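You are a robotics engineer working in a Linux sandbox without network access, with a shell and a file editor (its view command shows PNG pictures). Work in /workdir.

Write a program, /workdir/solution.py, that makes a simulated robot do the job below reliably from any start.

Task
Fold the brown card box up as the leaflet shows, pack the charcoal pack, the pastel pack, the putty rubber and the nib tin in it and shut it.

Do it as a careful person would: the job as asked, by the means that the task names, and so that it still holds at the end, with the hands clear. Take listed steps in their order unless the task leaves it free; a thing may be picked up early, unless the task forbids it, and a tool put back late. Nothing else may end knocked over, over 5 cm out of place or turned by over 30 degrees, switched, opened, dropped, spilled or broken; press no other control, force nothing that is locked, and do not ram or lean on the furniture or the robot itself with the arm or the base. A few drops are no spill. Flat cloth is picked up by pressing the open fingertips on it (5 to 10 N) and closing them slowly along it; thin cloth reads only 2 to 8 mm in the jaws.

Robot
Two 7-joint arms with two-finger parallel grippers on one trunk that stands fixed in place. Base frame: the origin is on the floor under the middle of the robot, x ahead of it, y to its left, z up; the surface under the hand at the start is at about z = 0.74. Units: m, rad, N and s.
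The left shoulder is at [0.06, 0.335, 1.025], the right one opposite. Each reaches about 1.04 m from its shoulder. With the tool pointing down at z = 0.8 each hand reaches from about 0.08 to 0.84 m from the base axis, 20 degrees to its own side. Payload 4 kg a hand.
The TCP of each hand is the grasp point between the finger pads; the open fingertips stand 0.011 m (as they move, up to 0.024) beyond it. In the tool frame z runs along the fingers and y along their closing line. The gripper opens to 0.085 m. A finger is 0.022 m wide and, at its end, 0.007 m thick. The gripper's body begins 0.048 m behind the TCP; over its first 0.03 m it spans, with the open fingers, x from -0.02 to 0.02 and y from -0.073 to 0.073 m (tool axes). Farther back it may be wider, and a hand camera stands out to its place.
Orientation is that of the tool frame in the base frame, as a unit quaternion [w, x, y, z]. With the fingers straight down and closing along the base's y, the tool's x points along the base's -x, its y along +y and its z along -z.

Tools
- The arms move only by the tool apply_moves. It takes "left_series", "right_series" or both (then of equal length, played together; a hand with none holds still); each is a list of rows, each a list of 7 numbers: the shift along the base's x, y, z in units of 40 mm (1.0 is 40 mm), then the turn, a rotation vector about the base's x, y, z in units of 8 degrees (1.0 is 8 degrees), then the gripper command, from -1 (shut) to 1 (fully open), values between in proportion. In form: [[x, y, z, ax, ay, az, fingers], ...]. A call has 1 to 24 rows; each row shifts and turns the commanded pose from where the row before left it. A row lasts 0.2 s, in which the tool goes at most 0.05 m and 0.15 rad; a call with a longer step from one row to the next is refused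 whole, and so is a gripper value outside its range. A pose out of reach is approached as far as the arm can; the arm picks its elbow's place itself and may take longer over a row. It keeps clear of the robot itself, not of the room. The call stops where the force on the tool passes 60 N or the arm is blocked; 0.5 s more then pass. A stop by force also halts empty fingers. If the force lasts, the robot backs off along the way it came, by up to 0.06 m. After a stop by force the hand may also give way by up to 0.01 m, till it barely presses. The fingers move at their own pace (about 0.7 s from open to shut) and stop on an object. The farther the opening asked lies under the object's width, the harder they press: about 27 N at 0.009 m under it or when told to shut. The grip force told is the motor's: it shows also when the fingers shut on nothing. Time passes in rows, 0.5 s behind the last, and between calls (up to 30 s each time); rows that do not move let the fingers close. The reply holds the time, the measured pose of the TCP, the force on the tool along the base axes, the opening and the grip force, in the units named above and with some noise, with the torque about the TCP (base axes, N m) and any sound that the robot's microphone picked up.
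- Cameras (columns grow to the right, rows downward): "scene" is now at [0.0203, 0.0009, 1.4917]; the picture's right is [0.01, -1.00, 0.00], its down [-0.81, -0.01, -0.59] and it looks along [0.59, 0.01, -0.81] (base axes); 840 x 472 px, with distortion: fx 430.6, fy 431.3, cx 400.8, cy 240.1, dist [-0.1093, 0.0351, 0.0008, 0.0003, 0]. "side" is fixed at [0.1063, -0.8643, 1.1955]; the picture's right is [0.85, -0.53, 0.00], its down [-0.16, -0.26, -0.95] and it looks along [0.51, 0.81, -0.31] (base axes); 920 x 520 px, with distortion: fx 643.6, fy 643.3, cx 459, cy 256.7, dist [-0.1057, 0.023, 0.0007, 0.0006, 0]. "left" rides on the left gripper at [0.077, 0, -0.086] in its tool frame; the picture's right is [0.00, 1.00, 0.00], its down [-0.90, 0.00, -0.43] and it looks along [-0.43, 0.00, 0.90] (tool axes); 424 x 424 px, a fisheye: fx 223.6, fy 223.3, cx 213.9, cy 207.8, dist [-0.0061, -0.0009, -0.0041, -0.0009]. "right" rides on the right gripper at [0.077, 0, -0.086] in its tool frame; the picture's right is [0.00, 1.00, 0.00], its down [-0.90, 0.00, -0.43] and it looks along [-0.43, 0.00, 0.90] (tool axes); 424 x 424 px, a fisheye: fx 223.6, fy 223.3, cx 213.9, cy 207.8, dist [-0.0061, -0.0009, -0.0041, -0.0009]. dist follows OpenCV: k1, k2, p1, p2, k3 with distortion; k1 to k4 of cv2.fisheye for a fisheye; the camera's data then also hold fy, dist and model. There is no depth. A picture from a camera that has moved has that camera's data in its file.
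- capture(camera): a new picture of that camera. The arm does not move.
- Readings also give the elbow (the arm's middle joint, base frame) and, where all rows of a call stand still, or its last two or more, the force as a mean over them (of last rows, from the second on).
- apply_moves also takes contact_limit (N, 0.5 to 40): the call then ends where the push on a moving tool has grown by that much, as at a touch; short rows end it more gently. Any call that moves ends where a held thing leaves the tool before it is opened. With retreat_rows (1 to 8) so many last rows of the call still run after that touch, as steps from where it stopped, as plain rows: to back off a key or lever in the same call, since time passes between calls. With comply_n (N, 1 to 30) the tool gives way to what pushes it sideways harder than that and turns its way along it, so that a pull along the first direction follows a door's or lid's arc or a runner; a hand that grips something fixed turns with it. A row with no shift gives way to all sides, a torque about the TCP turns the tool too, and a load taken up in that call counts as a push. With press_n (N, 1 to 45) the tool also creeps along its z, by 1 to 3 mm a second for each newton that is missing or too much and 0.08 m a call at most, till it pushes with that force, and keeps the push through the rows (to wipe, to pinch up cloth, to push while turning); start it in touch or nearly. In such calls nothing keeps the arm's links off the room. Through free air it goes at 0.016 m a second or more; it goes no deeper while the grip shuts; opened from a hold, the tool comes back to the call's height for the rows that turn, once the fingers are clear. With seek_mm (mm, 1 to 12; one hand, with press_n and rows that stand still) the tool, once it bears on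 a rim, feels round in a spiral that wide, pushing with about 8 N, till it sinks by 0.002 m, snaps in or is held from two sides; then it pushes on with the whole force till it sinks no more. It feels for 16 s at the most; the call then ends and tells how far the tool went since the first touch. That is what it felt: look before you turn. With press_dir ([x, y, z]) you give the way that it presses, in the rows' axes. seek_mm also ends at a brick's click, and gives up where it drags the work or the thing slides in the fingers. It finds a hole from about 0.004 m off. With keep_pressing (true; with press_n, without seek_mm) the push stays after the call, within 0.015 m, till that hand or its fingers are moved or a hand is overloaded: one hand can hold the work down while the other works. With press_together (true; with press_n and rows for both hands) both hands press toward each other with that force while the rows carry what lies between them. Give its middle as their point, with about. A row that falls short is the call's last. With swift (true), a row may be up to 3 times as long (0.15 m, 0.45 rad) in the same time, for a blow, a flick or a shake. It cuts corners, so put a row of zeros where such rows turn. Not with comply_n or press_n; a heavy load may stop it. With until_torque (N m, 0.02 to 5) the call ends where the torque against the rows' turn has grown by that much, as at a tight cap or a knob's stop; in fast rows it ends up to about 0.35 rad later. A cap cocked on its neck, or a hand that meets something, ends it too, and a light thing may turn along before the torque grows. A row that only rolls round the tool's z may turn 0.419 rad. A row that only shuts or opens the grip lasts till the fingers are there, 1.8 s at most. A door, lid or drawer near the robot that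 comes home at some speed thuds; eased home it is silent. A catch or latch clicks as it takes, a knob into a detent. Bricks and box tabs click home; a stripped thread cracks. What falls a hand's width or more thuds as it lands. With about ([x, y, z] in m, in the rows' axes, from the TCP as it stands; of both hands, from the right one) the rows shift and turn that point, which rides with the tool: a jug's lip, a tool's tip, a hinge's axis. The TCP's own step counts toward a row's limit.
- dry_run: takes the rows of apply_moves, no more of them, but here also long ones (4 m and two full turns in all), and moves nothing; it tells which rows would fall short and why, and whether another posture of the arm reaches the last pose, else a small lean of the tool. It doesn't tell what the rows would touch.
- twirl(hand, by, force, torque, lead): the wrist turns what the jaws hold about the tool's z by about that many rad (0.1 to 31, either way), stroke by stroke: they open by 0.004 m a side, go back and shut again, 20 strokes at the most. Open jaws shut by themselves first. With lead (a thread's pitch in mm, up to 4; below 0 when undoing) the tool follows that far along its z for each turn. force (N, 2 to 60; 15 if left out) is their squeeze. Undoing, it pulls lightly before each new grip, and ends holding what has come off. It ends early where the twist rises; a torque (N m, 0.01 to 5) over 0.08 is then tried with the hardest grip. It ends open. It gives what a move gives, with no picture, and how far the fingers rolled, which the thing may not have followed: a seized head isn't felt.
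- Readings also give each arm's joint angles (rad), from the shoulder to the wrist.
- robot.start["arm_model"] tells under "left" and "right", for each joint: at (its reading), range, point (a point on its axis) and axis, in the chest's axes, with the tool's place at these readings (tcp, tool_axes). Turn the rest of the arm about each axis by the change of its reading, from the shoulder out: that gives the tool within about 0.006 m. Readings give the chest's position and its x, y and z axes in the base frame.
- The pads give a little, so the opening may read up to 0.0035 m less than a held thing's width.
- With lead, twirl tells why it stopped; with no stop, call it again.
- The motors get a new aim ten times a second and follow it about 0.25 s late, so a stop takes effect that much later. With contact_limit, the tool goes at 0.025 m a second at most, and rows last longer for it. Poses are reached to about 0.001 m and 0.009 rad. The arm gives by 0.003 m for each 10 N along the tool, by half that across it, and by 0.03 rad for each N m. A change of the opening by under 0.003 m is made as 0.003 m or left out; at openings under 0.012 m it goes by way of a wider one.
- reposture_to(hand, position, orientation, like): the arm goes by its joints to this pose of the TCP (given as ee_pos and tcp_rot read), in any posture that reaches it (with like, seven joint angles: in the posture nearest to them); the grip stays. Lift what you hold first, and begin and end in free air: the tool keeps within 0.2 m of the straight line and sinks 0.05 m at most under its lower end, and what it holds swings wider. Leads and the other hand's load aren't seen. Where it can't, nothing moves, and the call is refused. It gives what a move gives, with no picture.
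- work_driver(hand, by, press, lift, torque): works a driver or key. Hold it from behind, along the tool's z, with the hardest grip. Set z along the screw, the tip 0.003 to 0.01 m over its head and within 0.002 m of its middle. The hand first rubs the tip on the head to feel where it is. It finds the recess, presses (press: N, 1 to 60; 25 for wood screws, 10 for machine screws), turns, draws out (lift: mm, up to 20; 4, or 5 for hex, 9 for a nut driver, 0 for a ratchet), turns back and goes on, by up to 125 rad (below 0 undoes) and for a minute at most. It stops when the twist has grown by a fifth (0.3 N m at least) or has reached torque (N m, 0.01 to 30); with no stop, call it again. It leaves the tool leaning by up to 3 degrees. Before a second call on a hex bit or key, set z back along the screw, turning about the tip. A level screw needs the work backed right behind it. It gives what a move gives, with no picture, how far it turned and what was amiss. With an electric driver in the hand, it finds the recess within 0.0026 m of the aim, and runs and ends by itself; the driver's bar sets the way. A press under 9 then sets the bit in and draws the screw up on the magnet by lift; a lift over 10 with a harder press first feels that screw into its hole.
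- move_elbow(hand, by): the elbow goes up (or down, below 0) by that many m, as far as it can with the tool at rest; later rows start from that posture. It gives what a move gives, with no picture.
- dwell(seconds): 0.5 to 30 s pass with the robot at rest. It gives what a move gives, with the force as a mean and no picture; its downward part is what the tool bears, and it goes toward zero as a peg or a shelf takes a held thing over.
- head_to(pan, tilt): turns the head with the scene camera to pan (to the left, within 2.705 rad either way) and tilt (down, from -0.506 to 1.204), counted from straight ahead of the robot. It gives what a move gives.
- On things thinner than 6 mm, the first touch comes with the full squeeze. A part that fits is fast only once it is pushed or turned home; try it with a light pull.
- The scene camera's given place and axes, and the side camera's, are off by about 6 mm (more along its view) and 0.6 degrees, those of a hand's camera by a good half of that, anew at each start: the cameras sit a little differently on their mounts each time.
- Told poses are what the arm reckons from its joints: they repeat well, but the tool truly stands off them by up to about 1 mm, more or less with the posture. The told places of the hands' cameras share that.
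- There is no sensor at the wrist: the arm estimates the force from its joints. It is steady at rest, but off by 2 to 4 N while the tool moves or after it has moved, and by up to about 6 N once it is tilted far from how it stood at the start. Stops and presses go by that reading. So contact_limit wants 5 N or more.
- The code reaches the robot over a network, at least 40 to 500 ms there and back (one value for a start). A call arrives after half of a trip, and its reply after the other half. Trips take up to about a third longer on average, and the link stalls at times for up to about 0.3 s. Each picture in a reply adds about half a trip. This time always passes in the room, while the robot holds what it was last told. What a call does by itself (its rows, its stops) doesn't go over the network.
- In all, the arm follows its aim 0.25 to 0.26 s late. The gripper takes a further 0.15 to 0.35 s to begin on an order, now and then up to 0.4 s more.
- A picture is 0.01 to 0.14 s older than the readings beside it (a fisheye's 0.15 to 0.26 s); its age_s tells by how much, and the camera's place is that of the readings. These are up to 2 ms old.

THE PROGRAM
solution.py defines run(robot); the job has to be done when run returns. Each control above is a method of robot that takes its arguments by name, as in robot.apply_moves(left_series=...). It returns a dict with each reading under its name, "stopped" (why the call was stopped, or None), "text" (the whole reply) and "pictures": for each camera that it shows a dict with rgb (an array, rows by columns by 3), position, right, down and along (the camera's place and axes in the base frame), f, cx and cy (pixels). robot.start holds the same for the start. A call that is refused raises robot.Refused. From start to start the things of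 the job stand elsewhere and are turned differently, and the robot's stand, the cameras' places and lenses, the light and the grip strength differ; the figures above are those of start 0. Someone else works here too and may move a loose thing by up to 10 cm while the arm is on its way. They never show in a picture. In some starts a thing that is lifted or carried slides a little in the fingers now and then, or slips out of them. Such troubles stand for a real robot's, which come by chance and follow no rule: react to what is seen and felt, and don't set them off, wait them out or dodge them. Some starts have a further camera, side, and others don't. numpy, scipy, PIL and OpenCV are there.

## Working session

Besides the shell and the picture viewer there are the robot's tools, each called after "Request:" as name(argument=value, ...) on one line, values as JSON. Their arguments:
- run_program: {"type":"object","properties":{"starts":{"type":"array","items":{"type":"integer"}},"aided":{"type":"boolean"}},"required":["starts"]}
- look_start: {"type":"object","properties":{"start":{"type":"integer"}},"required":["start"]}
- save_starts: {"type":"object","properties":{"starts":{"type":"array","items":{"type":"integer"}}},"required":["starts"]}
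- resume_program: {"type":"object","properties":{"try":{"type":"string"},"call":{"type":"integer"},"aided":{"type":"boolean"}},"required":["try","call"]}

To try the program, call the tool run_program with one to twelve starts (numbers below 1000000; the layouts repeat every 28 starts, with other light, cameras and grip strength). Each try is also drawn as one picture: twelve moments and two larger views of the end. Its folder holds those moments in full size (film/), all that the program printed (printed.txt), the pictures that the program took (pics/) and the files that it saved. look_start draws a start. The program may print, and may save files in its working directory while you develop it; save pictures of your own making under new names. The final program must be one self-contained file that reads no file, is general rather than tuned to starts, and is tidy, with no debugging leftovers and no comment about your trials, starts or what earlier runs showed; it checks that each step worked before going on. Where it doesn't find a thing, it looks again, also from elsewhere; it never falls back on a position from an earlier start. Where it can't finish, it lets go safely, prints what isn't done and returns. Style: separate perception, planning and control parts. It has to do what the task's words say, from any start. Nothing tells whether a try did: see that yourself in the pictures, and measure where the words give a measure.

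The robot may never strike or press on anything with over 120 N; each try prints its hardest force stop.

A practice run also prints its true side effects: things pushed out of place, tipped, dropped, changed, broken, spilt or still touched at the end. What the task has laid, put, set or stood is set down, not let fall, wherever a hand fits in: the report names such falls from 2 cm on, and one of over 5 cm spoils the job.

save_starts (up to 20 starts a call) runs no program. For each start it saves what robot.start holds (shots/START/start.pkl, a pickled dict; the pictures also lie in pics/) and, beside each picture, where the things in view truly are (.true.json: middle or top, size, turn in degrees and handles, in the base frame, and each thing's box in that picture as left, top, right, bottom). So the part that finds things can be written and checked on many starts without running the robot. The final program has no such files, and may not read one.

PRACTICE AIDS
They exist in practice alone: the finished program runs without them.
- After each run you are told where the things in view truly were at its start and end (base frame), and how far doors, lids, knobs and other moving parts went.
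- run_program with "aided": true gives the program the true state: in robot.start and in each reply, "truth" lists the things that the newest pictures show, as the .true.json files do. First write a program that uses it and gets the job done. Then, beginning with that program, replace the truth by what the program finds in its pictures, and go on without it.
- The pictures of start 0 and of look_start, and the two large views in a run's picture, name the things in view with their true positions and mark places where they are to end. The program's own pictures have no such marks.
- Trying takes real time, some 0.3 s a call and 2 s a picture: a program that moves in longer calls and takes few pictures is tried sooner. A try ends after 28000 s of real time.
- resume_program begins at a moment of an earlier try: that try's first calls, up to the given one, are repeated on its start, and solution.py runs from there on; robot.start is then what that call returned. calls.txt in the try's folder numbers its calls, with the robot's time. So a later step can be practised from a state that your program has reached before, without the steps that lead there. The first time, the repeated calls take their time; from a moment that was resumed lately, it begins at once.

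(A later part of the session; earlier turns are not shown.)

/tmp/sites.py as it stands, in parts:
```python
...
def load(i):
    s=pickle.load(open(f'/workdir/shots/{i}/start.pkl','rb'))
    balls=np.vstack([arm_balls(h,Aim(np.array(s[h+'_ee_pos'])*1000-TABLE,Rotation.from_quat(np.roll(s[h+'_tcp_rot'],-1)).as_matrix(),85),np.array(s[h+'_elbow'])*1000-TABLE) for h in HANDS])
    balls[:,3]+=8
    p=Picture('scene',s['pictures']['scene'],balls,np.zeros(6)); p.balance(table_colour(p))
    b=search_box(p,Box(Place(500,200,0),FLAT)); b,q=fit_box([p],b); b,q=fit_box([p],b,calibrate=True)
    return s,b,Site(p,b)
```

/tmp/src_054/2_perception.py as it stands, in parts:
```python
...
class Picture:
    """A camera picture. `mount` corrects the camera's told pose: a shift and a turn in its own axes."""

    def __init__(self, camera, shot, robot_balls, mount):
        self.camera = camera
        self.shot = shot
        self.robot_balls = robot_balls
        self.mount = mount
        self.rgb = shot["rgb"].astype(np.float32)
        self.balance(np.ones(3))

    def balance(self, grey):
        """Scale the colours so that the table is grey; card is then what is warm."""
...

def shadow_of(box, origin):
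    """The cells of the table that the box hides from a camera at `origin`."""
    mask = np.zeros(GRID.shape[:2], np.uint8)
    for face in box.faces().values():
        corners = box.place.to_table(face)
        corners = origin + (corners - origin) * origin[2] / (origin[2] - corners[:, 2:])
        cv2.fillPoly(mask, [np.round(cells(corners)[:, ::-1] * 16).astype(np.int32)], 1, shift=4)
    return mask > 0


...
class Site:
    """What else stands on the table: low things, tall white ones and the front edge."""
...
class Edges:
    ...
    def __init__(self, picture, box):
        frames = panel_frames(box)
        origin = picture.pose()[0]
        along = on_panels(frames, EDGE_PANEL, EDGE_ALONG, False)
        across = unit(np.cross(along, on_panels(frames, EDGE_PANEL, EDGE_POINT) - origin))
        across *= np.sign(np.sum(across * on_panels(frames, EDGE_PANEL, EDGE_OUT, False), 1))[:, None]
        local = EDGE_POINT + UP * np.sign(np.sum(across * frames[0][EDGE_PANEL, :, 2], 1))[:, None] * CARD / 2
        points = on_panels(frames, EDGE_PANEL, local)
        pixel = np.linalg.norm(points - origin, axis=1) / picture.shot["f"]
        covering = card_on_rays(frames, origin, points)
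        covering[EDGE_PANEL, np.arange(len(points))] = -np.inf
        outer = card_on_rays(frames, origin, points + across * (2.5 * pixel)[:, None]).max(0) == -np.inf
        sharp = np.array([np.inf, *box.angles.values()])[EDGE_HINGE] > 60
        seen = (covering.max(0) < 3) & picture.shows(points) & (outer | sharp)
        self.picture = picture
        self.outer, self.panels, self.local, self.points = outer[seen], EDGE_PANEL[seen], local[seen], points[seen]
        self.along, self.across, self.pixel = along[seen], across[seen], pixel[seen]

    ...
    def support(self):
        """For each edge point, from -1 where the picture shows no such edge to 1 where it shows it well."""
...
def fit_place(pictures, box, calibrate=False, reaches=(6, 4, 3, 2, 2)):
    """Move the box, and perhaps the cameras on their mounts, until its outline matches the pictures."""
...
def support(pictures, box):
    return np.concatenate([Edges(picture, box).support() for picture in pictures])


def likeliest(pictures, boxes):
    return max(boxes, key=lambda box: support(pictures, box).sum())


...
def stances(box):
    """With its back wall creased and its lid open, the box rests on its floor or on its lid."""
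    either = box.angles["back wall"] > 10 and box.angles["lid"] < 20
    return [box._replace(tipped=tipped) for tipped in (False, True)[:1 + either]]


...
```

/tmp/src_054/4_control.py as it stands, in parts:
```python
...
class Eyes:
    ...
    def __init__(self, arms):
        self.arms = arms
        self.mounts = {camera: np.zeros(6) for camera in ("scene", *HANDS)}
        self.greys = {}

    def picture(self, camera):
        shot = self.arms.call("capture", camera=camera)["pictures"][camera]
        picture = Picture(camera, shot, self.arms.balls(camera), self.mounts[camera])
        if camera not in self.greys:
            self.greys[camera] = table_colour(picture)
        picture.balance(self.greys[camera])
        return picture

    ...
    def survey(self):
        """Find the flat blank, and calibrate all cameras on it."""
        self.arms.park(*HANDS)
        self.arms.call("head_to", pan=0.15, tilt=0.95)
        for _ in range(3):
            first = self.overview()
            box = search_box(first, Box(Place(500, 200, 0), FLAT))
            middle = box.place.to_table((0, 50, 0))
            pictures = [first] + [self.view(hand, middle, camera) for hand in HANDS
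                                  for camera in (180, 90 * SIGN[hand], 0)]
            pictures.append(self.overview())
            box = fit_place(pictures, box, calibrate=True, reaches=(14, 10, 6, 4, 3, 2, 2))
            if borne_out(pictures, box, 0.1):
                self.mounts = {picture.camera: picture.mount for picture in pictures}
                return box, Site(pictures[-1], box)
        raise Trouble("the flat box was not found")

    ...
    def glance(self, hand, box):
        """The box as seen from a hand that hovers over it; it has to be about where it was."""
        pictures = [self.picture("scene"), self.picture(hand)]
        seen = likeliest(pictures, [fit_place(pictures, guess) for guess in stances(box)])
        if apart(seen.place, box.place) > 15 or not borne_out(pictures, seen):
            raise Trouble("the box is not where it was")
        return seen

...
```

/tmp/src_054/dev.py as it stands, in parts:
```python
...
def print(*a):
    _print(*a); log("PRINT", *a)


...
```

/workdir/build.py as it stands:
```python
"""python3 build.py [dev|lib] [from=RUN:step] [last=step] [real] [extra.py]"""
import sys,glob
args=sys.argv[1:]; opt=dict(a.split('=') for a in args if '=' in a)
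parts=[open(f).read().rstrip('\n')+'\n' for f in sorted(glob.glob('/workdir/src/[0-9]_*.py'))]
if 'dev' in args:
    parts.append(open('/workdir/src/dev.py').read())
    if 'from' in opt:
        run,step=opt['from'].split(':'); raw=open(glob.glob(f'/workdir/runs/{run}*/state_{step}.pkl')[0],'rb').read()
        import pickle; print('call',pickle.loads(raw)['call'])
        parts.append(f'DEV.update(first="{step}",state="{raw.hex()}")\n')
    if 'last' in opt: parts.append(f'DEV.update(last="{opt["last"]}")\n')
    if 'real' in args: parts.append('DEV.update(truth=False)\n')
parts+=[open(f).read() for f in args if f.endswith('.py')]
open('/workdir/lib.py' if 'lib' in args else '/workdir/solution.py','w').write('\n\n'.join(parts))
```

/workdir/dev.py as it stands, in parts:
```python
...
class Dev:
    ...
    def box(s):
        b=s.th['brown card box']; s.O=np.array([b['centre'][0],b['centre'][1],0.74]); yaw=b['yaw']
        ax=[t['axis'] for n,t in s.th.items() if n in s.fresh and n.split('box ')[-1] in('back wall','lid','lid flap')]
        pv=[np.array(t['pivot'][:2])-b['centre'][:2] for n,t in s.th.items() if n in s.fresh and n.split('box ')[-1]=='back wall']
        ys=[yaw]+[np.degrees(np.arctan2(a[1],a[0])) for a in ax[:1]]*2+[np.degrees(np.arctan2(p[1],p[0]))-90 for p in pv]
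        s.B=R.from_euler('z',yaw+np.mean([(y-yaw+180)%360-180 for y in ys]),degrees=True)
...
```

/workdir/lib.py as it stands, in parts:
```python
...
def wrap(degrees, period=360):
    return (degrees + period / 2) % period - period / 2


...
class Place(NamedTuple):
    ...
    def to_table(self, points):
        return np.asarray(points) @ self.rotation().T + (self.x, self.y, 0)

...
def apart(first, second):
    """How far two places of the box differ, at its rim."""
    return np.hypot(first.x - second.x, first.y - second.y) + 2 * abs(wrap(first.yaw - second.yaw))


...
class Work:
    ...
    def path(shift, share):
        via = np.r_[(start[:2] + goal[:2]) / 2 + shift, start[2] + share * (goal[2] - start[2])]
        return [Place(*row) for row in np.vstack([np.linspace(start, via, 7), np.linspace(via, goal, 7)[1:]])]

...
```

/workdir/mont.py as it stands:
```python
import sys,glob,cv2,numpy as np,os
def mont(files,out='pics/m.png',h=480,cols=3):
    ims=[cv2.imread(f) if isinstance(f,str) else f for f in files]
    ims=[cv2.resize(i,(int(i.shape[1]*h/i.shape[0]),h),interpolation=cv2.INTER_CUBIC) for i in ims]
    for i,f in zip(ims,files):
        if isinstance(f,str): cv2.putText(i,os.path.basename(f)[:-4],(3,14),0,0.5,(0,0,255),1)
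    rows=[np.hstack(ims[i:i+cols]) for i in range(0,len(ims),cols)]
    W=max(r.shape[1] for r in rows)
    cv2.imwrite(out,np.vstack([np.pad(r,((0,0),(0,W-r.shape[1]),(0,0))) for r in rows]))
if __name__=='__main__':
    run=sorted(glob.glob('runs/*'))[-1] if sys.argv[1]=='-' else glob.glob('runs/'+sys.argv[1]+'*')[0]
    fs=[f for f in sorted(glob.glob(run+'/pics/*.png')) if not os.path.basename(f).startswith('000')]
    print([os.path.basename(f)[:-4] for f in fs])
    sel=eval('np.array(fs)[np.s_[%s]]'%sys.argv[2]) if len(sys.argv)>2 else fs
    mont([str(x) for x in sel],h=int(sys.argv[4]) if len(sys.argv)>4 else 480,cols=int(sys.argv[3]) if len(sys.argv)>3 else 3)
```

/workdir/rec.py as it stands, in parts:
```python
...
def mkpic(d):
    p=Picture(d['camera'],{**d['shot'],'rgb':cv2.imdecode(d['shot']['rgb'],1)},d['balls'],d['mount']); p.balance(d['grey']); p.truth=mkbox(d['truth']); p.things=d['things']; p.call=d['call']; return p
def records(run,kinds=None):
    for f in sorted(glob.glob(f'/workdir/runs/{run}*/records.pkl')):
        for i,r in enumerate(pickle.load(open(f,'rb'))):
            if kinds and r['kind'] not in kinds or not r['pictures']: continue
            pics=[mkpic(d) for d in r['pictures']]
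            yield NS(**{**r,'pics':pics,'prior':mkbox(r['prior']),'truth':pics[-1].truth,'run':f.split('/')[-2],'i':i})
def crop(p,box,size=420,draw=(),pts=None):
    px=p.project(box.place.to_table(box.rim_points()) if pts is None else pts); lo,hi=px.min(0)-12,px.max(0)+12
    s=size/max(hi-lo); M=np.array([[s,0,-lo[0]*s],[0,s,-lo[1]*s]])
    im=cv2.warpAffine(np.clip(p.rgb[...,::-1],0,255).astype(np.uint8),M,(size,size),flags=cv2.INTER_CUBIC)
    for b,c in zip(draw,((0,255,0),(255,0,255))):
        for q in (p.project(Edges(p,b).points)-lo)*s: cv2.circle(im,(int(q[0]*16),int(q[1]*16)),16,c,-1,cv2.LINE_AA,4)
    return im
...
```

View /workdir/pics/m.png

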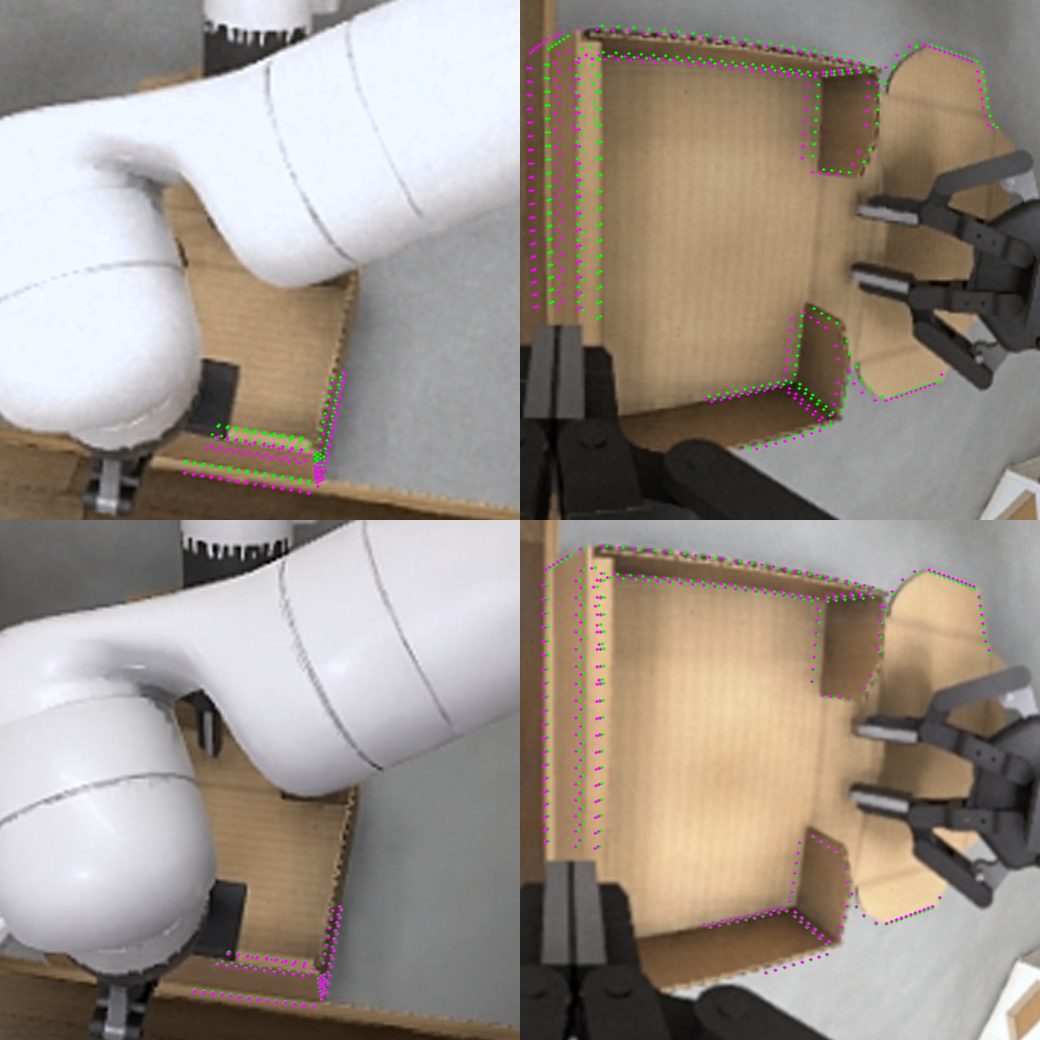

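```bash
cd /workdir; python3 - <<'E'
def sub(f,a,b):
    s=open(f).read(); assert s.count(a)==1,(f,a,s.count(a)); open(f,'w').write(s.replace(a,b))
p,c='src/2_perception.py','src/4_control.py'
sub(p,'''    """A camera picture. `mount` corrects the camera's told pose: a shift and a turn in its own axes."""

    def __init__(self, camera, shot, robot_balls, mount):
''','''    """A camera picture of the table, whose front edge is at x = `front`.

    `mount` corrects the camera's told pose: a shift and a turn in its own axes.
    """

    def __init__(self, camera, shot, robot_balls, mount, front):
''')
sub(p,'''        self.mount = mount
''','''        self.mount = mount
        self.front = front
''')
sub(p,'''        sharp = np.array(''','''        # The table's rim and the floor are as warm as card, so only the table top sets off an outline.
        outer &= on_table(origin, points)[:, 0] > picture.front + 15
        sharp = np.array(''')
sub(p,'''def shadow_of(box, origin):''','''def on_table(origin, points):
    """Where the rays from `origin` through the points meet the table's plane."""
    return origin + (points - origin) * origin[2] / (origin[2] - points[:, 2:])


def shadow_of(box, origin):''')
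sub(p,'''        corners = box.place.to_table(face)
        corners = origin + (corners - origin) * origin[2] / (origin[2] - corners[:, 2:])
''','''        corners = on_table(origin, box.place.to_table(face))
''')
sub(c,'''        self.greys = {}
''','''        self.greys = {}
        self.front = -np.inf
''')
sub(c,'''self.mounts[camera])
''','''self.mounts[camera], self.front)
''')
sub(c,'''                return box, Site(pictures[-1], box)
''','''                site = Site(pictures[-1], box)
                self.front = site.front
                return box, site
''')
sub('rec.py',"d['mount'])","d['mount'],-np.inf)")
E
python3 build.py lib; cat > /tmp/g2.py <<'E'
import os; os.environ["OMP_NUM_THREADS"]="1"
import sys; sys.path.insert(0,'/workdir')
from rec import *
out=[]
for run in sys.argv[2:]:
  front={}
  for r in records(run,['survey','glance']):
    if r.kind=='survey': front[r.run]=Site(r.pics[-1],r.truth).front; print(r.run,'front',front[r.run],flush=True); continue
    if r.run not in front or apart(r.prior.place,r.truth.place)>20 or r.prior.tipped!=r.truth.tipped: continue
    pics=r.pics[-2:]; row=[r.run,pics[-1].call,r.prior.tipped]
    err=lambda b: np.r_[np.array(b.place[:2])-r.truth.place[:2],wrap(b.place.yaw-r.truth.place.yaw)]
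    row.append(err(r.prior))
    for f in (-np.inf,front[r.run]):
        for p in pics: p.front=f
        got=fit_place(pics,r.prior); s=support(pics,got); s0=support(pics,r.prior)
        row+=[err(got),s.sum()-s0.sum(),s.mean(),len(s)]
    out.append(row)
pickle.dump(out,open(sys.argv[1],'wb'))
E
(python3 /tmp/g2.py /tmp/ga.pkl 044 055 > /tmp/ga.log 2>&1 &  python3 /tmp/g2.py /tmp/gb.pkl 051 052 > /tmp/gb.log 2>&1; wait); tail -qn 20 /tmp/ga.log /tmp/gb.log | tr '\n' ';'
cat > /tmp/g3.py <<'E'
import pickle,numpy as np
np.set_printoptions(suppress=True,precision=1,linewidth=200)
R=pickle.load(open('/tmp/ga.pkl','rb'))+pickle.load(open('/tmp/gb.pkl','rb'))
d=lambda e: np.hypot(*e[:2])
for tip in (False,True):
  S=[r for r in R if r[2]==tip]; print('tipped',tip,len(S))
  for name,f in (('prior',lambda r:r[3]),('old',lambda r:r[4]),('old+prior',lambda r:r[4] if r[5]>0 else r[3]),('mask',lambda r:r[8]),('mask+prior',lambda r:r[8] if r[9]>0 else r[3])):
    v=[d(f(r)) for r in S]; print(' ',name,np.percentile(v,[50,90,99,100]).round(2),sum(x>4 for x in v))
print('support mean min',sorted(round(r[6],2) for r in R)[:5],sorted(round(r[10],2) for r in R)[:5],'count min',min(r[11] for r in R))
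for r in R:
    if abs(d(r[4])-d(r[8]))>1.5: print(r[0],r[1],r[2],r[3],r[4],r[8],round(r[9]))
E
python3 /tmp/g3.py
```

```text
044_start0 front 266.0;044_start1 front 266.0;044_start10 front 266.0;044_start13 front 266.0;044_start14 front 222.0;044_start15 front 262.0;044_start16 front 226.0;044_start17 front 314.0;044_start18 front 262.0;044_start4 front 258.0;044_start7 front 218.0;044_start8 front 206.0;055_start157 front 322.0;051_start0 front 266.0;051_start1 front 266.0;051_start10 front 266.0;051_start11 front 318.0;051_start12 front 274.0;051_start2 front 330.0;051_start3 front 218.0;051_start5 front 218.0;051_start6 front 222.0;051_start7 front 218.0;051_start8 front 206.0;051_start9 front 222.0;052_start0 front 266.0;052_start1 front 266.0;052_start12 front 274.0;052_start13 front 266.0;052_start2 front 330.0;052_start4 front 258.0;052_start6 front 222.0;052_start9 front 222.0;tipped False 671
  prior [1.6 2.6 3.9 9.2] 4
  old [1.6 2.9 5.  9. ] 17
  old+prior [1.5 2.7 4.2 9.2] 10
  mask [1.6 2.9 4.5 7.8] 17
  mask+prior [1.5 2.7 4.1 7.8] 10
tipped True 226
  prior [1.4 3.1 4.7 5.1] 7
  old [1.5 3.4 5.  5.3] 13
  old+prior [1.4 3.2 4.8 5.3] 6
  mask [1.5 3.5 5.  5.3] 13
  mask+prior [1.4 3.3 4.8 5.3] 6
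support mean min [np.float64(0.05), np.float64(0.07), np.float64(0.09), np.float64(0.13), np.float64(0.14)] [np.float64(0.09), np.float64(0.17), np.float64(0.19), np.float64(0.2), np.float64(0.22)] count min 261
044_start1 118 False [1.3 1.3 0.2] [2.9 0.6 0.2] [5.3 0.4 0.2] -28
044_start10 99 False [1.2 1.  0.1] [ 2.9 -0.1  0.2] [ 4.6 -0.3  0.3] -5
044_start17 99 False [ 1.9  1.3 -0.4] [-0.7  1.8 -0.5] [-5.5  1.7 -0.7] 41
044_start17 266 False [ 2.3  2.2 -0.4] [-8.7  2.1 -0.4] [-0.1  2.1 -0.4] 34
055_start157 255 False [-0.7 -0.8 -0.2] [-8.6 -2.3 -0.2] [-0.  -2.3 -0.2] -4
055_start157 277 False [-0.6 -0.8 -0.3] [-8.7 -2.3 -0.2] [-0.1 -2.3 -0.2] 2
051_start1 99 False [2.5 1.3 0.4] [2.6 1.3 0.4] [4.4 1.1 0.4] -23
051_start11 345 True [0. 0. 0.] [-1.3  1.1 -0.2] [ 3.2 -0.8  0.4] -69
051_start11 1021 False [-0.2  0.  -0.1] [-0.1  0.3 -0.1] [-2.3  0.4 -0.6] -13
051_start2 254 False [-1.8 -0.5  0.4] [-5.1  0.4  0.4] [-2.6  0.5  0.3] 15
051_start9 346 True [0. 0. 0.] [-2.2 -0.2  0.1] [-0.4  0.4  0.1] 5
052_start2 231 False [-0.9  1.8  0.1] [-1.3 -1.5  0.1] [-4.1  0.3 -0.6] 73
052_start2 248 False [1.5 1.1 0.2] [-4.5  0.1  0.2] [-0.2  0.5  0.2] 69
052_start2 254 False [-4.4 -0.3  0.3] [-5.3 -0.2  0.6] [-2.4 -0.1  0.6] 49
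052_start2 406 False [-0.   1.6 -0.3] [-0.1  1.4 -0. ] [-2.1  2.2 -0.7] -28
052_start2 478 False [-0.3  1.9 -0.3] [-0.4  1.5 -0.1] [-2.4  2.2 -0.7] -57
052_start2 597 False [ 0.3  1.7 -0.2] [-0.1  0.8 -0. ] [-2.3  2.4 -0.9] -16
052_start9 348 True [0. 0. 0.] [-1.8 -0.4  0. ] [-0.   0.2 -0. ] -5
```

```bash
cd /workdir; cat >> /tmp/g3.py <<'E'
print('worst')
for r in R:
    a=r[4] if r[5]>0 else r[3]; b=r[8] if r[9]>0 else r[3]
    if max(d(a),d(b))>4.2: print(r[0],r[1],r[2],'prior',r[3],'old',r[4],round(r[5]),'mask',r[8],round(r[9]))
print('share prior kept',np.mean([r[5]<=0 for r in R]),np.mean([r[9]<=0 for r in R]))
E
python3 /tmp/g3.py | sed -n '/worst/,$p'
cat > /tmp/g1.py <<'E'
import sys; sys.path.insert(0,'/workdir')
from rec import *
from mont import mont
ims=[]
for run,call,front in (('044_start17',99,314),('044_start1/',118,266)):
  for r in records(run.rstrip('/'),['glance']):
    if r.pics[-1].call!=call or r.run!=run.rstrip('/'): continue
    for p in r.pics: p.front=front
    got=fit_place(r.pics,r.prior)
    print(run,'fit',np.array(got.place)-r.truth.place,[np.array(fit_place([p],r.prior).place)-r.truth.place for p in r.pics],{k:(round(v),round(r.truth.angles[k])) for k,v in r.prior.angles.items() if abs(v-r.truth.angles[k])>3})
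    ims+=[crop(p,r.prior,520,(r.prior,got)) for p in r.pics]
mont(ims,'/workdir/pics/m.png',520,2)
E
python3 /tmp/g1.py
```

```text
worst
044_start13 470 False prior [-2.5  0.3 -0.2] old [-0.9  4.1  0. ] 18 mask [-0.9  4.1  0. ] 17
044_start17 99 False prior [ 1.9  1.3 -0.4] old [-0.7  1.8 -0.5] 32 mask [-5.5  1.7 -0.7] 41
044_start17 218 False prior [ 0.5  2.4 -0.3] old [-0.5  4.2 -0.6] 1 mask [-0.8  4.2 -0.8] 1
044_start17 272 False prior [-8.9  2.3 -0.5] old [-8.   1.9 -1.2] -1 mask [-7.5  2.  -1.2] 4
044_start18 271 True prior [ 5.  -1.  -0.2] old [ 3.8 -1.8 -0.1] 29 mask [ 3.8 -2.  -0.1] 31
044_start18 277 True prior [ 3.1 -1.8 -0.1] old [ 4.7 -2.6  0.7] 1 mask [ 4.7 -2.6  0.7] 1
044_start18 302 True prior [ 2.8 -0.9 -0.5] old [ 4.8  0.1 -0. ] 5 mask [ 4.8  0.1 -0. ] 5
044_start18 328 True prior [ 4.6 -1.5 -0.2] old [ 5.  -1.8 -0.1] -6 mask [ 5.  -1.8 -0.1] -6
055_start157 74 False prior [ 2.6 -1.  -0.5] old [ 2.8 -1.3 -0.6] 3 mask [ 4.3 -1.3 -0.6] 0
051_start5 277 True prior [ 4.4 -1.6  0.2] old [ 4.7 -0.9  0.2] 2 mask [ 4.7 -0.9  0.2] 2
051_start5 302 True prior [ 4.6 -0.8  0.1] old [ 4.9 -0.6 -0.2] -2 mask [ 4.9 -0.6 -0.2] -2
052_start2 248 False prior [1.5 1.1 0.2] old [-4.5  0.1  0.2] 46 mask [-0.2  0.5  0.2] 69
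052_start2 254 False prior [-4.4 -0.3  0.3] old [-5.3 -0.2  0.6] -2 mask [-2.4 -0.1  0.6] 49
052_start2 638 False prior [0.1 0.9 0.1] old [-0.7 -6.   0.2] 56 mask [-1.5 -5.8 -0.1] 43
share prior kept 0.24860646599777034 0.2608695652173913
044_start17 fit [-5.5  1.7 -0.7] [array([-0.4,  2.2, -0.5]), array([-5.7,  1.6, -0.8])] {}
044_start1/ fit [5.3 0.4 0.2] [array([-1.3,  1.3,  0.1]), array([5.3, 0.1, 0.3])] {}
```

View /workdir/pics/m.png

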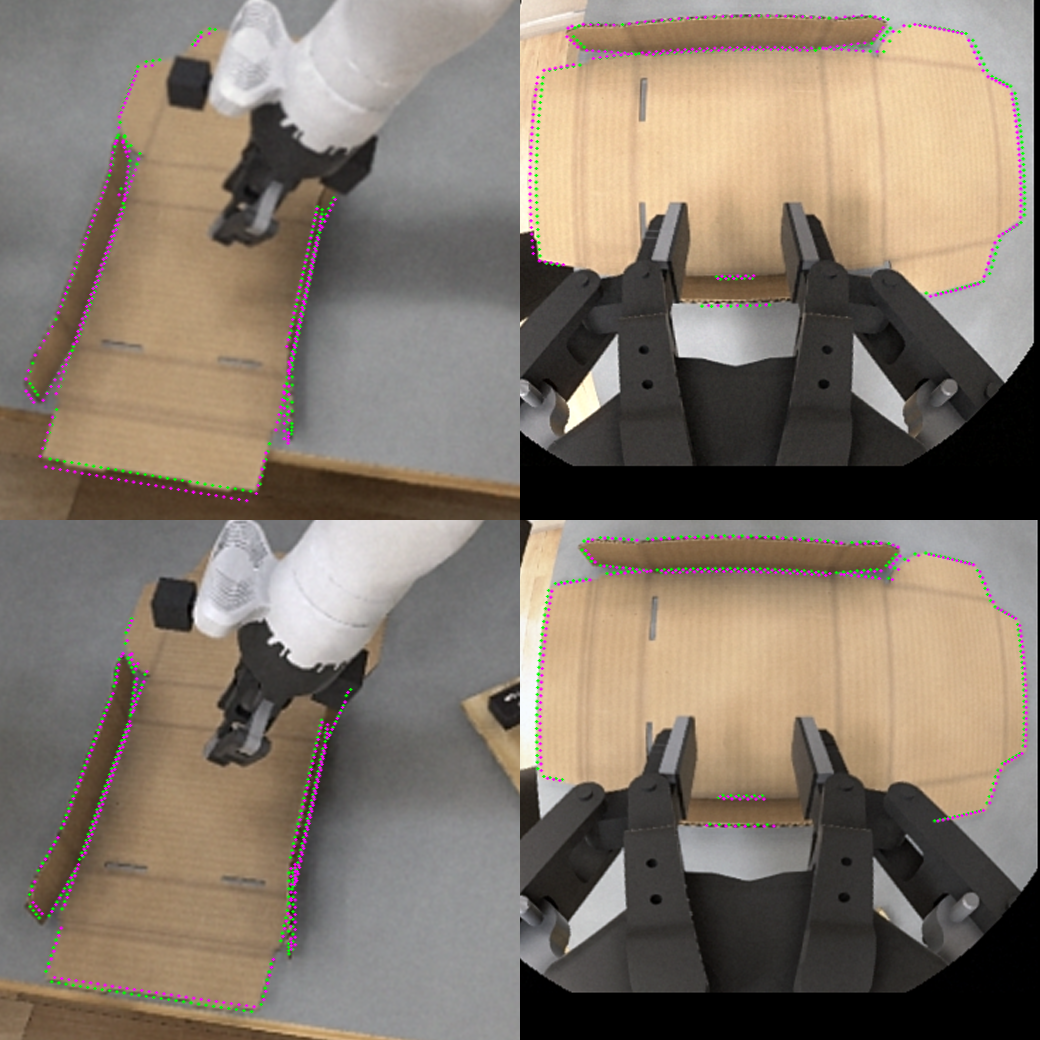

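```bash
cd /workdir; python3 - <<'E'
def sub(f,a,b):
    s=open(f).read(); assert s.count(a)==1,(f,a,s.count(a)); open(f,'w').write(s.replace(a,b))
p,c='src/2_perception.py','src/4_control.py'
sub(p,'''        # The table's rim and the floor are as warm as card, so only the table top sets off an outline.
        outer &= on_table(origin, points)[:, 0] > picture.front + 15
''','''        # The table's wooden rim is as warm as card and could be taken for the box's outline.
        outer &= abs(on_table(origin, points)[:, 0] - picture.front) > 12
''')
sub(c,'''        seen = likeliest(pictures, [fit_place(pictures, guess) for guess in stances(box)])
''','''        seen = likeliest(pictures, [box, *(fit_place(pictures, guess) for guess in stances(box))])
''')
E
python3 build.py lib; sed -i 's/front\[r.run\])/front[r.run]+0)/' /tmp/g2.py
(python3 /tmp/g2.py /tmp/ga.pkl 044 055 > /tmp/ga.log 2>&1 &  python3 /tmp/g2.py /tmp/gb.pkl 051 052 > /tmp/gb.log 2>&1; wait); python3 /tmp/g3.py
```

```text
tipped False 671
  prior [1.6 2.6 3.9 9.2] 4
  old [1.6 2.9 5.  9. ] 17
  old+prior [1.5 2.7 4.2 9.2] 10
  mask [1.6 2.9 4.5 7.6] 14
  mask+prior [1.5 2.7 4.  7.6] 8
tipped True 226
  prior [1.4 3.1 4.7 5.1] 7
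  old [1.5 3.4 5.  5.3] 13
  old+prior [1.4 3.2 4.8 5.3] 6
  mask [1.5 3.5 5.  5.3] 13
  mask+prior [1.4 3.2 4.8 5.3] 6
support mean min [np.float64(0.05), np.float64(0.07), np.float64(0.09), np.float64(0.13), np.float64(0.14)] [np.float64(0.07), np.float64(0.18), np.float64(0.19), np.float64(0.19), np.float64(0.2)] count min 261
044_start1 118 False [1.3 1.3 0.2] [2.9 0.6 0.2] [5.4 0.4 0.2] -27
044_start17 266 False [ 2.3  2.2 -0.4] [-8.7  2.1 -0.4] [-0.7  2.1 -0.4] 32
055_start157 255 False [-0.7 -0.8 -0.2] [-8.6 -2.3 -0.2] [-0.  -2.3 -0.2] -4
055_start157 277 False [-0.6 -0.8 -0.3] [-8.7 -2.3 -0.2] [-0.1 -2.3 -0.2] 3
052_start2 231 False [-0.9  1.8  0.1] [-1.3 -1.5  0.1] [-3.9 -0.4 -0.7] 114
052_start2 248 False [1.5 1.1 0.2] [-4.5  0.1  0.2] [-0.3  0.3  0.2] 57
worst
044_start13 470 False prior [-2.5  0.3 -0.2] old [-0.9  4.1  0. ] 18 mask [-0.9  4.1  0. ] 18
044_start17 144 False prior [ 1.9  0.9 -0.6] old [ 1.4  4.  -0.7] 88 mask [ 1.4  4.  -0.7] 86
044_start17 218 False prior [ 0.5  2.4 -0.3] old [-0.5  4.2 -0.6] 1 mask [-0.7  4.2 -0.7] 9
044_start17 272 False prior [-8.9  2.3 -0.5] old [-8.   1.9 -1.2] -1 mask [-7.4  1.7 -1.2] 6
044_start18 271 True prior [ 5.  -1.  -0.2] old [ 3.8 -1.8 -0.1] 29 mask [ 3.9 -1.7 -0.2] 29
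044_start18 277 True prior [ 3.1 -1.8 -0.1] old [ 4.7 -2.6  0.7] 1 mask [ 4.7 -2.6  0.7] 1
044_start18 302 True prior [ 2.8 -0.9 -0.5] old [ 4.8  0.1 -0. ] 5 mask [ 4.8  0.1 -0. ] 5
044_start18 328 True prior [ 4.6 -1.5 -0.2] old [ 5.  -1.8 -0.1] -6 mask [ 5.  -1.8 -0.1] -6
051_start5 277 True prior [ 4.4 -1.6  0.2] old [ 4.7 -0.9  0.2] 2 mask [ 4.7 -0.9  0.2] 2
051_start5 302 True prior [ 4.6 -0.8  0.1] old [ 4.9 -0.6 -0.2] -2 mask [ 4.9 -0.6 -0.2] -2
052_start2 248 False prior [1.5 1.1 0.2] old [-4.5  0.1  0.2] 46 mask [-0.3  0.3  0.2] 57
052_start2 254 False prior [-4.4 -0.3  0.3] old [-5.3 -0.2  0.6] -2 mask [-5.2 -0.3  0.6] -1
052_start2 638 False prior [0.1 0.9 0.1] old [-0.7 -6.   0.2] 56 mask [-0.8 -6.   0.2] 48
share prior kept 0.24860646599777034 0.2552954292084727
```

```bash
cd /workdir; python3 build.py lib && python3 /tmp/t2.py 2>&1 | head -3; python3 build.py; cp solution.py old/solution_056.py; rm -rf /tmp/src_056; cp -r src /tmp/src_056; diff old/solution_054.py solution.py
```

```text
undefined set()
unused ['run'] []
long [] 1970
231c231
<     """A camera picture. `mount` corrects the camera's told pose: a shift and a turn in its own axes."""
---
>     """A camera picture of the table, whose front edge is at x = `front`.
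233c233,236
<     def __init__(self, camera, shot, robot_balls, mount):
---
>     `mount` corrects the camera's told pose: a shift and a turn in its own axes.
>     """
> 
>     def __init__(self, camera, shot, robot_balls, mount, front):
237a241
>         self.front = front
307a312,316
> def on_table(origin, points):
>     """Where the rays from `origin` through the points meet the table's plane."""
>     return origin + (points - origin) * origin[2] / (origin[2] - points[:, 2:])
> 
> 
312,313c321
<         corners = box.place.to_table(face)
<         corners = origin + (corners - origin) * origin[2] / (origin[2] - corners[:, 2:])
---
>         corners = on_table(origin, box.place.to_table(face))
461a470,471
>         # The table's wooden rim is as warm as card and could be taken for the box's outline.
>         outer &= abs(on_table(origin, points)[:, 0] - picture.front) > 12
1610a1621
>         self.front = -np.inf
1614c1625
<         picture = Picture(camera, shot, self.arms.balls(camera), self.mounts[camera])
---
>         picture = Picture(camera, shot, self.arms.balls(camera), self.mounts[camera], self.front)
1646c1657,1659
<                 return box, Site(pictures[-1], box)
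---
>                 site = Site(pictures[-1], box)
>                 self.front = site.front
>                 return box, site
1665c1678
<         seen = likeliest(pictures, [fit_place(pictures, guess) for guess in stances(box)])
---
>         seen = likeliest(pictures, [box, *(fit_place(pictures, guess) for guess in stances(box))])
```

Request:
run_program(starts=[140,141,142,143,144,145,147,151,159,160,185,213])

```text
start 140: the program ran to its end; ended at 1376 s after 495 calls; force stops 0; side effects: none; picture: runs/056_start140/film.png
truly, at the start (base frame, m): brown card box middle [0.567, 0.183, 0.741], turned 38.0 degrees; charcoal pack middle [0.645, -0.137, 0.757], turned -78.0 degrees; brown card box inside top [0.566, 0.184, 0.743], turned 38.0 degrees; pastel pack middle [0.576, -0.148, 0.757], turned -80.0 degrees; putty rubber middle [0.506, -0.158, 0.756], turned -82.0 degrees; nib tin middle [0.437, -0.169, 0.757], turned -81.0 degrees; goods board middle [0.538, -0.153, 0.744], turned -81.0 degrees; brown card box left side middle [0.476, 0.112, 0.741], turned to 0.0 degrees (shut 90.0, open 0.0); box leaflet middle [0.862, -0.276, 0.873], turned -85.0 degrees; brown card box left back ear middle [0.415, 0.19, 0.741], turned to 0.0 degrees (shut 90.0, open 0.0); brown card box left front ear middle [0.54, 0.031, 0.741], turned to -0.0 degrees (shut 90.0, open 0.0); brown card box back wall middle [0.505, 0.262, 0.741], turned to -0.0 degrees (shut 90.0, open 0.0); brown card box left lid wing middle [0.362, 0.274, 0.741], turned to 0.0 degrees (shut 90.0, open 0.0); brown card box front wall middle [0.629, 0.104, 0.741], turned to -0.0 degrees (shut 90.0, open 0.0); brown card box wall top middle [0.645, 0.083, 0.741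], turned to -0.0 degrees (shut 90.0, open 0.0); brown card box lid middle [0.446, 0.336, 0.741], turned to 0.0 degrees (shut 90.0, open 0.0)
truly, at the end (base frame, m): brown card box middle [0.435, 0.133, 0.741], turned 9.0 degrees; charcoal pack middle [0.429, 0.134, 0.752], turned -80.0 degrees; brown card box inside top [0.435, 0.134, 0.743], turned 9.0 degrees; pastel pack middle [0.384, 0.126, 0.752], turned -81.0 degrees; putty rubber middle [0.485, 0.116, 0.751], turned -80.0 degrees; nib tin middle [0.479, 0.168, 0.752], turned -103.0 degrees; brown card box back wall middle [0.423, 0.209, 0.765], turned to 87.5 degrees (shut 90.0, open 0.0); brown card box right back ear middle [0.488, 0.215, 0.765], turned to 89.6 degrees (shut 90.0, open 0.0); brown card box left back ear middle [0.359, 0.195, 0.765], turned to 89.5 degrees (shut 90.0, open 0.0); goods board middle [0.537, -0.153, 0.744], turned -81.0 degrees; brown card box lid middle [0.434, 0.14, 0.785], turned to 95.1 degrees (shut 90.0, open 0.0); brown card box right lid wing middle [0.519, 0.151, 0.767], turned to 93.8 degrees (shut 90.0, open 0.0); brown card box left lid wing middle [0.35, 0.124, 0.767], turned to 96.1 degrees (shut 90.0, open 0.0); brown card box right side middle [0.525, 0.147, 0.765], turned to 89.7 degrees (shut 90.0, open 0.0); brown card box left side middle [0.344, 0.118, 0.765], turned to 89.7 degrees (shut 90.0, open 0.0); brown card box wall top middle [0.446, 0.06, 0.789], turned to 79.5 degrees (shut 90.0, open 0.0)
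truly, parts that move: brown card box left side turns from 90 (shut) to 0 (open) degrees: 0 at the start, 0 to 142.8 on the way, 89.7 at the end; brown card box left back ear turns from 90 (shut) to 0 (open) degrees: 0 at the start, -18.8 to 159.5 on the way, 89.5 at the end; brown card box left front ear turns from 90 (shut) to 0 (open) degrees: -0 at the start, -18.9 to 159.2 on the way, 89.6 at the end; brown card box back wall turns from 90 (shut) to 0 (open) degrees: -0 at the start, -0.9 to 90.6 on the way, 87.5 at the end; brown card box left lid wing turns from 90 (shut) to 0 (open) degrees: 0 at the start, 0 to 163.1 on the way, 96.1 at the end; brown card box front wall turns from 90 (shut) to 0 (open) degrees: -0 at the start, -0 to 90.9 on the way, 89.5 at the end; brown card box wall top turns from 90 (shut) to 0 (open) degrees: -0 at the start, -0 to 83.5 on the way, 79.5 at the end; brown card box lid turns from 90 (shut) to 0 (open) degrees: 0 at the start, -1.2 to 95.2 on the way, 95.1 at the end
The box is folded, packed and shut.

start 141: the program ran to its end; ended at 1618 s after 533 calls; force stops 0; side effects: none; picture: runs/056_start141/film.png
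truly, at the start (base frame, m): brown card box middle [0.502, 0.274, 0.741], turned -40.0 degrees; charcoal pack middle [0.595, -0.031, 0.757], turned -51.0 degrees; brown card box inside top [0.503, 0.275, 0.743], turned -40.0 degrees; pastel pack middle [0.538, -0.072, 0.757], turned -53.0 degrees; putty rubber middle [0.481, -0.113, 0.756], turned -55.0 degrees; nib tin middle [0.424, -0.154, 0.757], turned -54.0 degrees; goods board middle [0.507, -0.094, 0.744], turned -54.0 degrees; box leaflet middle [0.779, -0.226, 0.873], turned -91.0 degrees; brown card box right front ear middle [0.524, 0.122, 0.741], turned to -0.0 degrees (shut 90.0, open 0.0); brown card box front wall middle [0.437, 0.197, 0.741], turned to -0.0 degrees (shut 90.0, open 0.0); brown card box left side middle [0.413, 0.348, 0.741], turned to 0.0 degrees (shut 90.0, open 0.0); brown card box wall top middle [0.42, 0.176, 0.741], turned to -0.0 degrees (shut 90.0, open 0.0); brown card box left front ear middle [0.348, 0.269, 0.741], turned to -0.0 degrees (shut 90.0, open 0.0); brown card box back wall middle [0.566, 0.351, 0.741], turned to -0.0 degrees (shut 90.0, open 0.0); brown card box inner wall middle [0.403, 0.156, 0.741], turned to 0.0 degrees (shut 90.0, open 0.0); brown card box right side middle [0.59, 0.2, 0.741], turned to 0.0 degrees (shut 90.0, open 0.0)
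truly, at the end (base frame, m): brown card box middle [0.457, 0.147, 0.741], turned -11.0 degrees; charcoal pack middle [0.453, 0.151, 0.752], turned -101.0 degrees; brown card box inside top [0.457, 0.149, 0.743], turned -11.0 degrees; pastel pack middle [0.408, 0.159, 0.752], turned -100.0 degrees; putty rubber middle [0.499, 0.116, 0.751], turned -101.0 degrees; nib tin middle [0.511, 0.163, 0.752], turned -96.0 degrees; brown card box left back ear middle [0.407, 0.232, 0.765], turned to 89.4 degrees (shut 90.0, open 0.0); brown card box back wall middle [0.472, 0.223, 0.765], turned to 87.5 degrees (shut 90.0, open 0.0); brown card box left lid wing middle [0.374, 0.168, 0.767], turned to 96.0 degrees (shut 90.0, open 0.0); brown card box right back ear middle [0.535, 0.207, 0.765], turned to 89.7 degrees (shut 90.0, open 0.0); brown card box lid middle [0.458, 0.154, 0.785], turned to 95.1 degrees (shut 90.0, open 0.0); brown card box left side middle [0.367, 0.165, 0.765], turned to 89.7 degrees (shut 90.0, open 0.0); goods board middle [0.507, -0.094, 0.744], turned -54.0 degrees; brown card box right lid wing middle [0.542, 0.135, 0.767], turned to 93.7 degrees (shut 90.0, open 0.0); brown card box right side middle [0.547, 0.129, 0.765], turned to 89.7 degrees (shut 90.0, open 0.0); brown card box wall top middle [0.443, 0.075, 0.789], turned to 85.3 degrees (shut 90.0, open 0.0)
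truly, parts that move: brown card box right front ear turns from 90 (shut) to 0 (open) degrees: -0 at the start, -22.7 to 162.2 on the way, 89.6 at the end; brown card box front wall turns from 90 (shut) to 0 (open) degrees: -0 at the start, -0 to 90.8 on the way, 89.4 at the end; brown card box left side turns from 90 (shut) to 0 (open) degrees: 0 at the start, 0 to 144.7 on the way, 89.7 at the end; brown card box wall top turns from 90 (shut) to 0 (open) degrees: -0 at the start, -0 to 90.6 on the way, 85.3 at the end; brown card box left front ear turns from 90 (shut) to 0 (open) degrees: -0 at the start, -24 to 161.4 on the way, 89.6 at the end; brown card box back wall turns from 90 (shut) to 0 (open) degrees: -0 at the start, -1.1 to 90.6 on the way, 87.5 at the end; brown card box inner wall turns from 90 (shut) to 0 (open) degrees: 0 at the start, 0 to 126.2 on the way, 93.8 at the end; brown card box right side turns from 90 (shut) to 0 (open) degrees: 0 at the start, 0 to 144.2 on the way, 89.7 at the end
Trying to pack the putty rubber: it slipped out of the fingers.
The box is folded, packed and shut.

start 142: the program ran to its end; ended at 1382 s after 530 calls; force stops 0; side effects: none; picture: runs/056_start142/film.png
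truly, at the start (base frame, m): brown card box middle [0.474, 0.068, 0.741], turned -56.0 degrees; charcoal pack middle [0.443, -0.382, 0.757], turned 137.0 degrees; brown card box inside top [0.476, 0.068, 0.743], turned -56.0 degrees; pastel pack middle [0.493, -0.334, 0.757], turned 135.0 degrees; putty rubber middle [0.544, -0.285, 0.756], turned 133.0 degrees; nib tin middle [0.595, -0.237, 0.757], turned 134.0 degrees; brown card box back wall middle [0.557, 0.124, 0.741], turned to -0.0 degrees (shut 90.0, open 0.0); brown card box right back ear middle [0.622, 0.029, 0.741], turned to 0.0 degrees (shut 90.0, open 0.0); goods board middle [0.521, -0.307, 0.744], turned 134.0 degrees; brown card box right side middle [0.539, -0.028, 0.741], turned to 0.0 degrees (shut 90.0, open 0.0); brown card box lid middle [0.636, 0.177, 0.741], turned to 0.0 degrees (shut 90.0, open 0.0); brown card box left back ear middle [0.492, 0.219, 0.741], turned to 0.0 degrees (shut 90.0, open 0.0); brown card box left side middle [0.41, 0.163, 0.741], turned to 0.0 degrees (shut 90.0, open 0.0); brown card box front wall middle [0.392, 0.011, 0.741], turned to -0.0 degrees (shut 90.0, open 0.0); brown card box right lid wing middle [0.697, 0.092, 0.741], turned to 0.0 degrees (shut 90.0, open 0.0); brown card box right front ear middle [0.454, -0.085, 0.741], turned to -0.0 degrees (shut 90.0, open 0.0)
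truly, at the end (base frame, m): brown card box middle [0.42, 0.155, 0.741], turned -1.0 degrees; charcoal pack middle [0.415, 0.16, 0.752], turned 91.0 degrees; brown card box inside top [0.42, 0.157, 0.743], turned -1.0 degrees; pastel pack middle [0.37, 0.161, 0.752], turned 89.0 degrees; putty rubber middle [0.468, 0.134, 0.751], turned 91.0 degrees; nib tin middle [0.469, 0.184, 0.752], turned 103.0 degrees; goods board middle [0.521, -0.307, 0.744], turned 134.0 degrees; brown card box back wall middle [0.421, 0.233, 0.765], turned to 87.5 degrees (shut 90.0, open 0.0); brown card box left back ear middle [0.356, 0.23, 0.765], turned to 89.5 degrees (shut 90.0, open 0.0); brown card box right back ear middle [0.486, 0.227, 0.765], turned to 89.6 degrees (shut 90.0, open 0.0); brown card box lid middle [0.42, 0.162, 0.785], turned to 95.1 degrees (shut 90.0, open 0.0); brown card box left lid wing middle [0.335, 0.162, 0.767], turned to 96.0 degrees (shut 90.0, open 0.0); brown card box left side middle [0.328, 0.157, 0.765], turned to 89.7 degrees (shut 90.0, open 0.0); brown card box right lid wing middle [0.505, 0.158, 0.767], turned to 94.2 degrees (shut 90.0, open 0.0); brown card box right side middle [0.511, 0.153, 0.765], turned to 89.7 degrees (shut 90.0, open 0.0); yellow t-shirt middle [0.632, 0.584, 0.775], its own corners (two of the hem, then the upper outer ends) [[0.606, 0.644, 0.741], [0.654, 0.594, 0.741], [0.62, 0.481, 0.742], [0.592, 0.56, 0.741]], the middle of its top edge [0.611, 0.569, 0.817], 17% lying open
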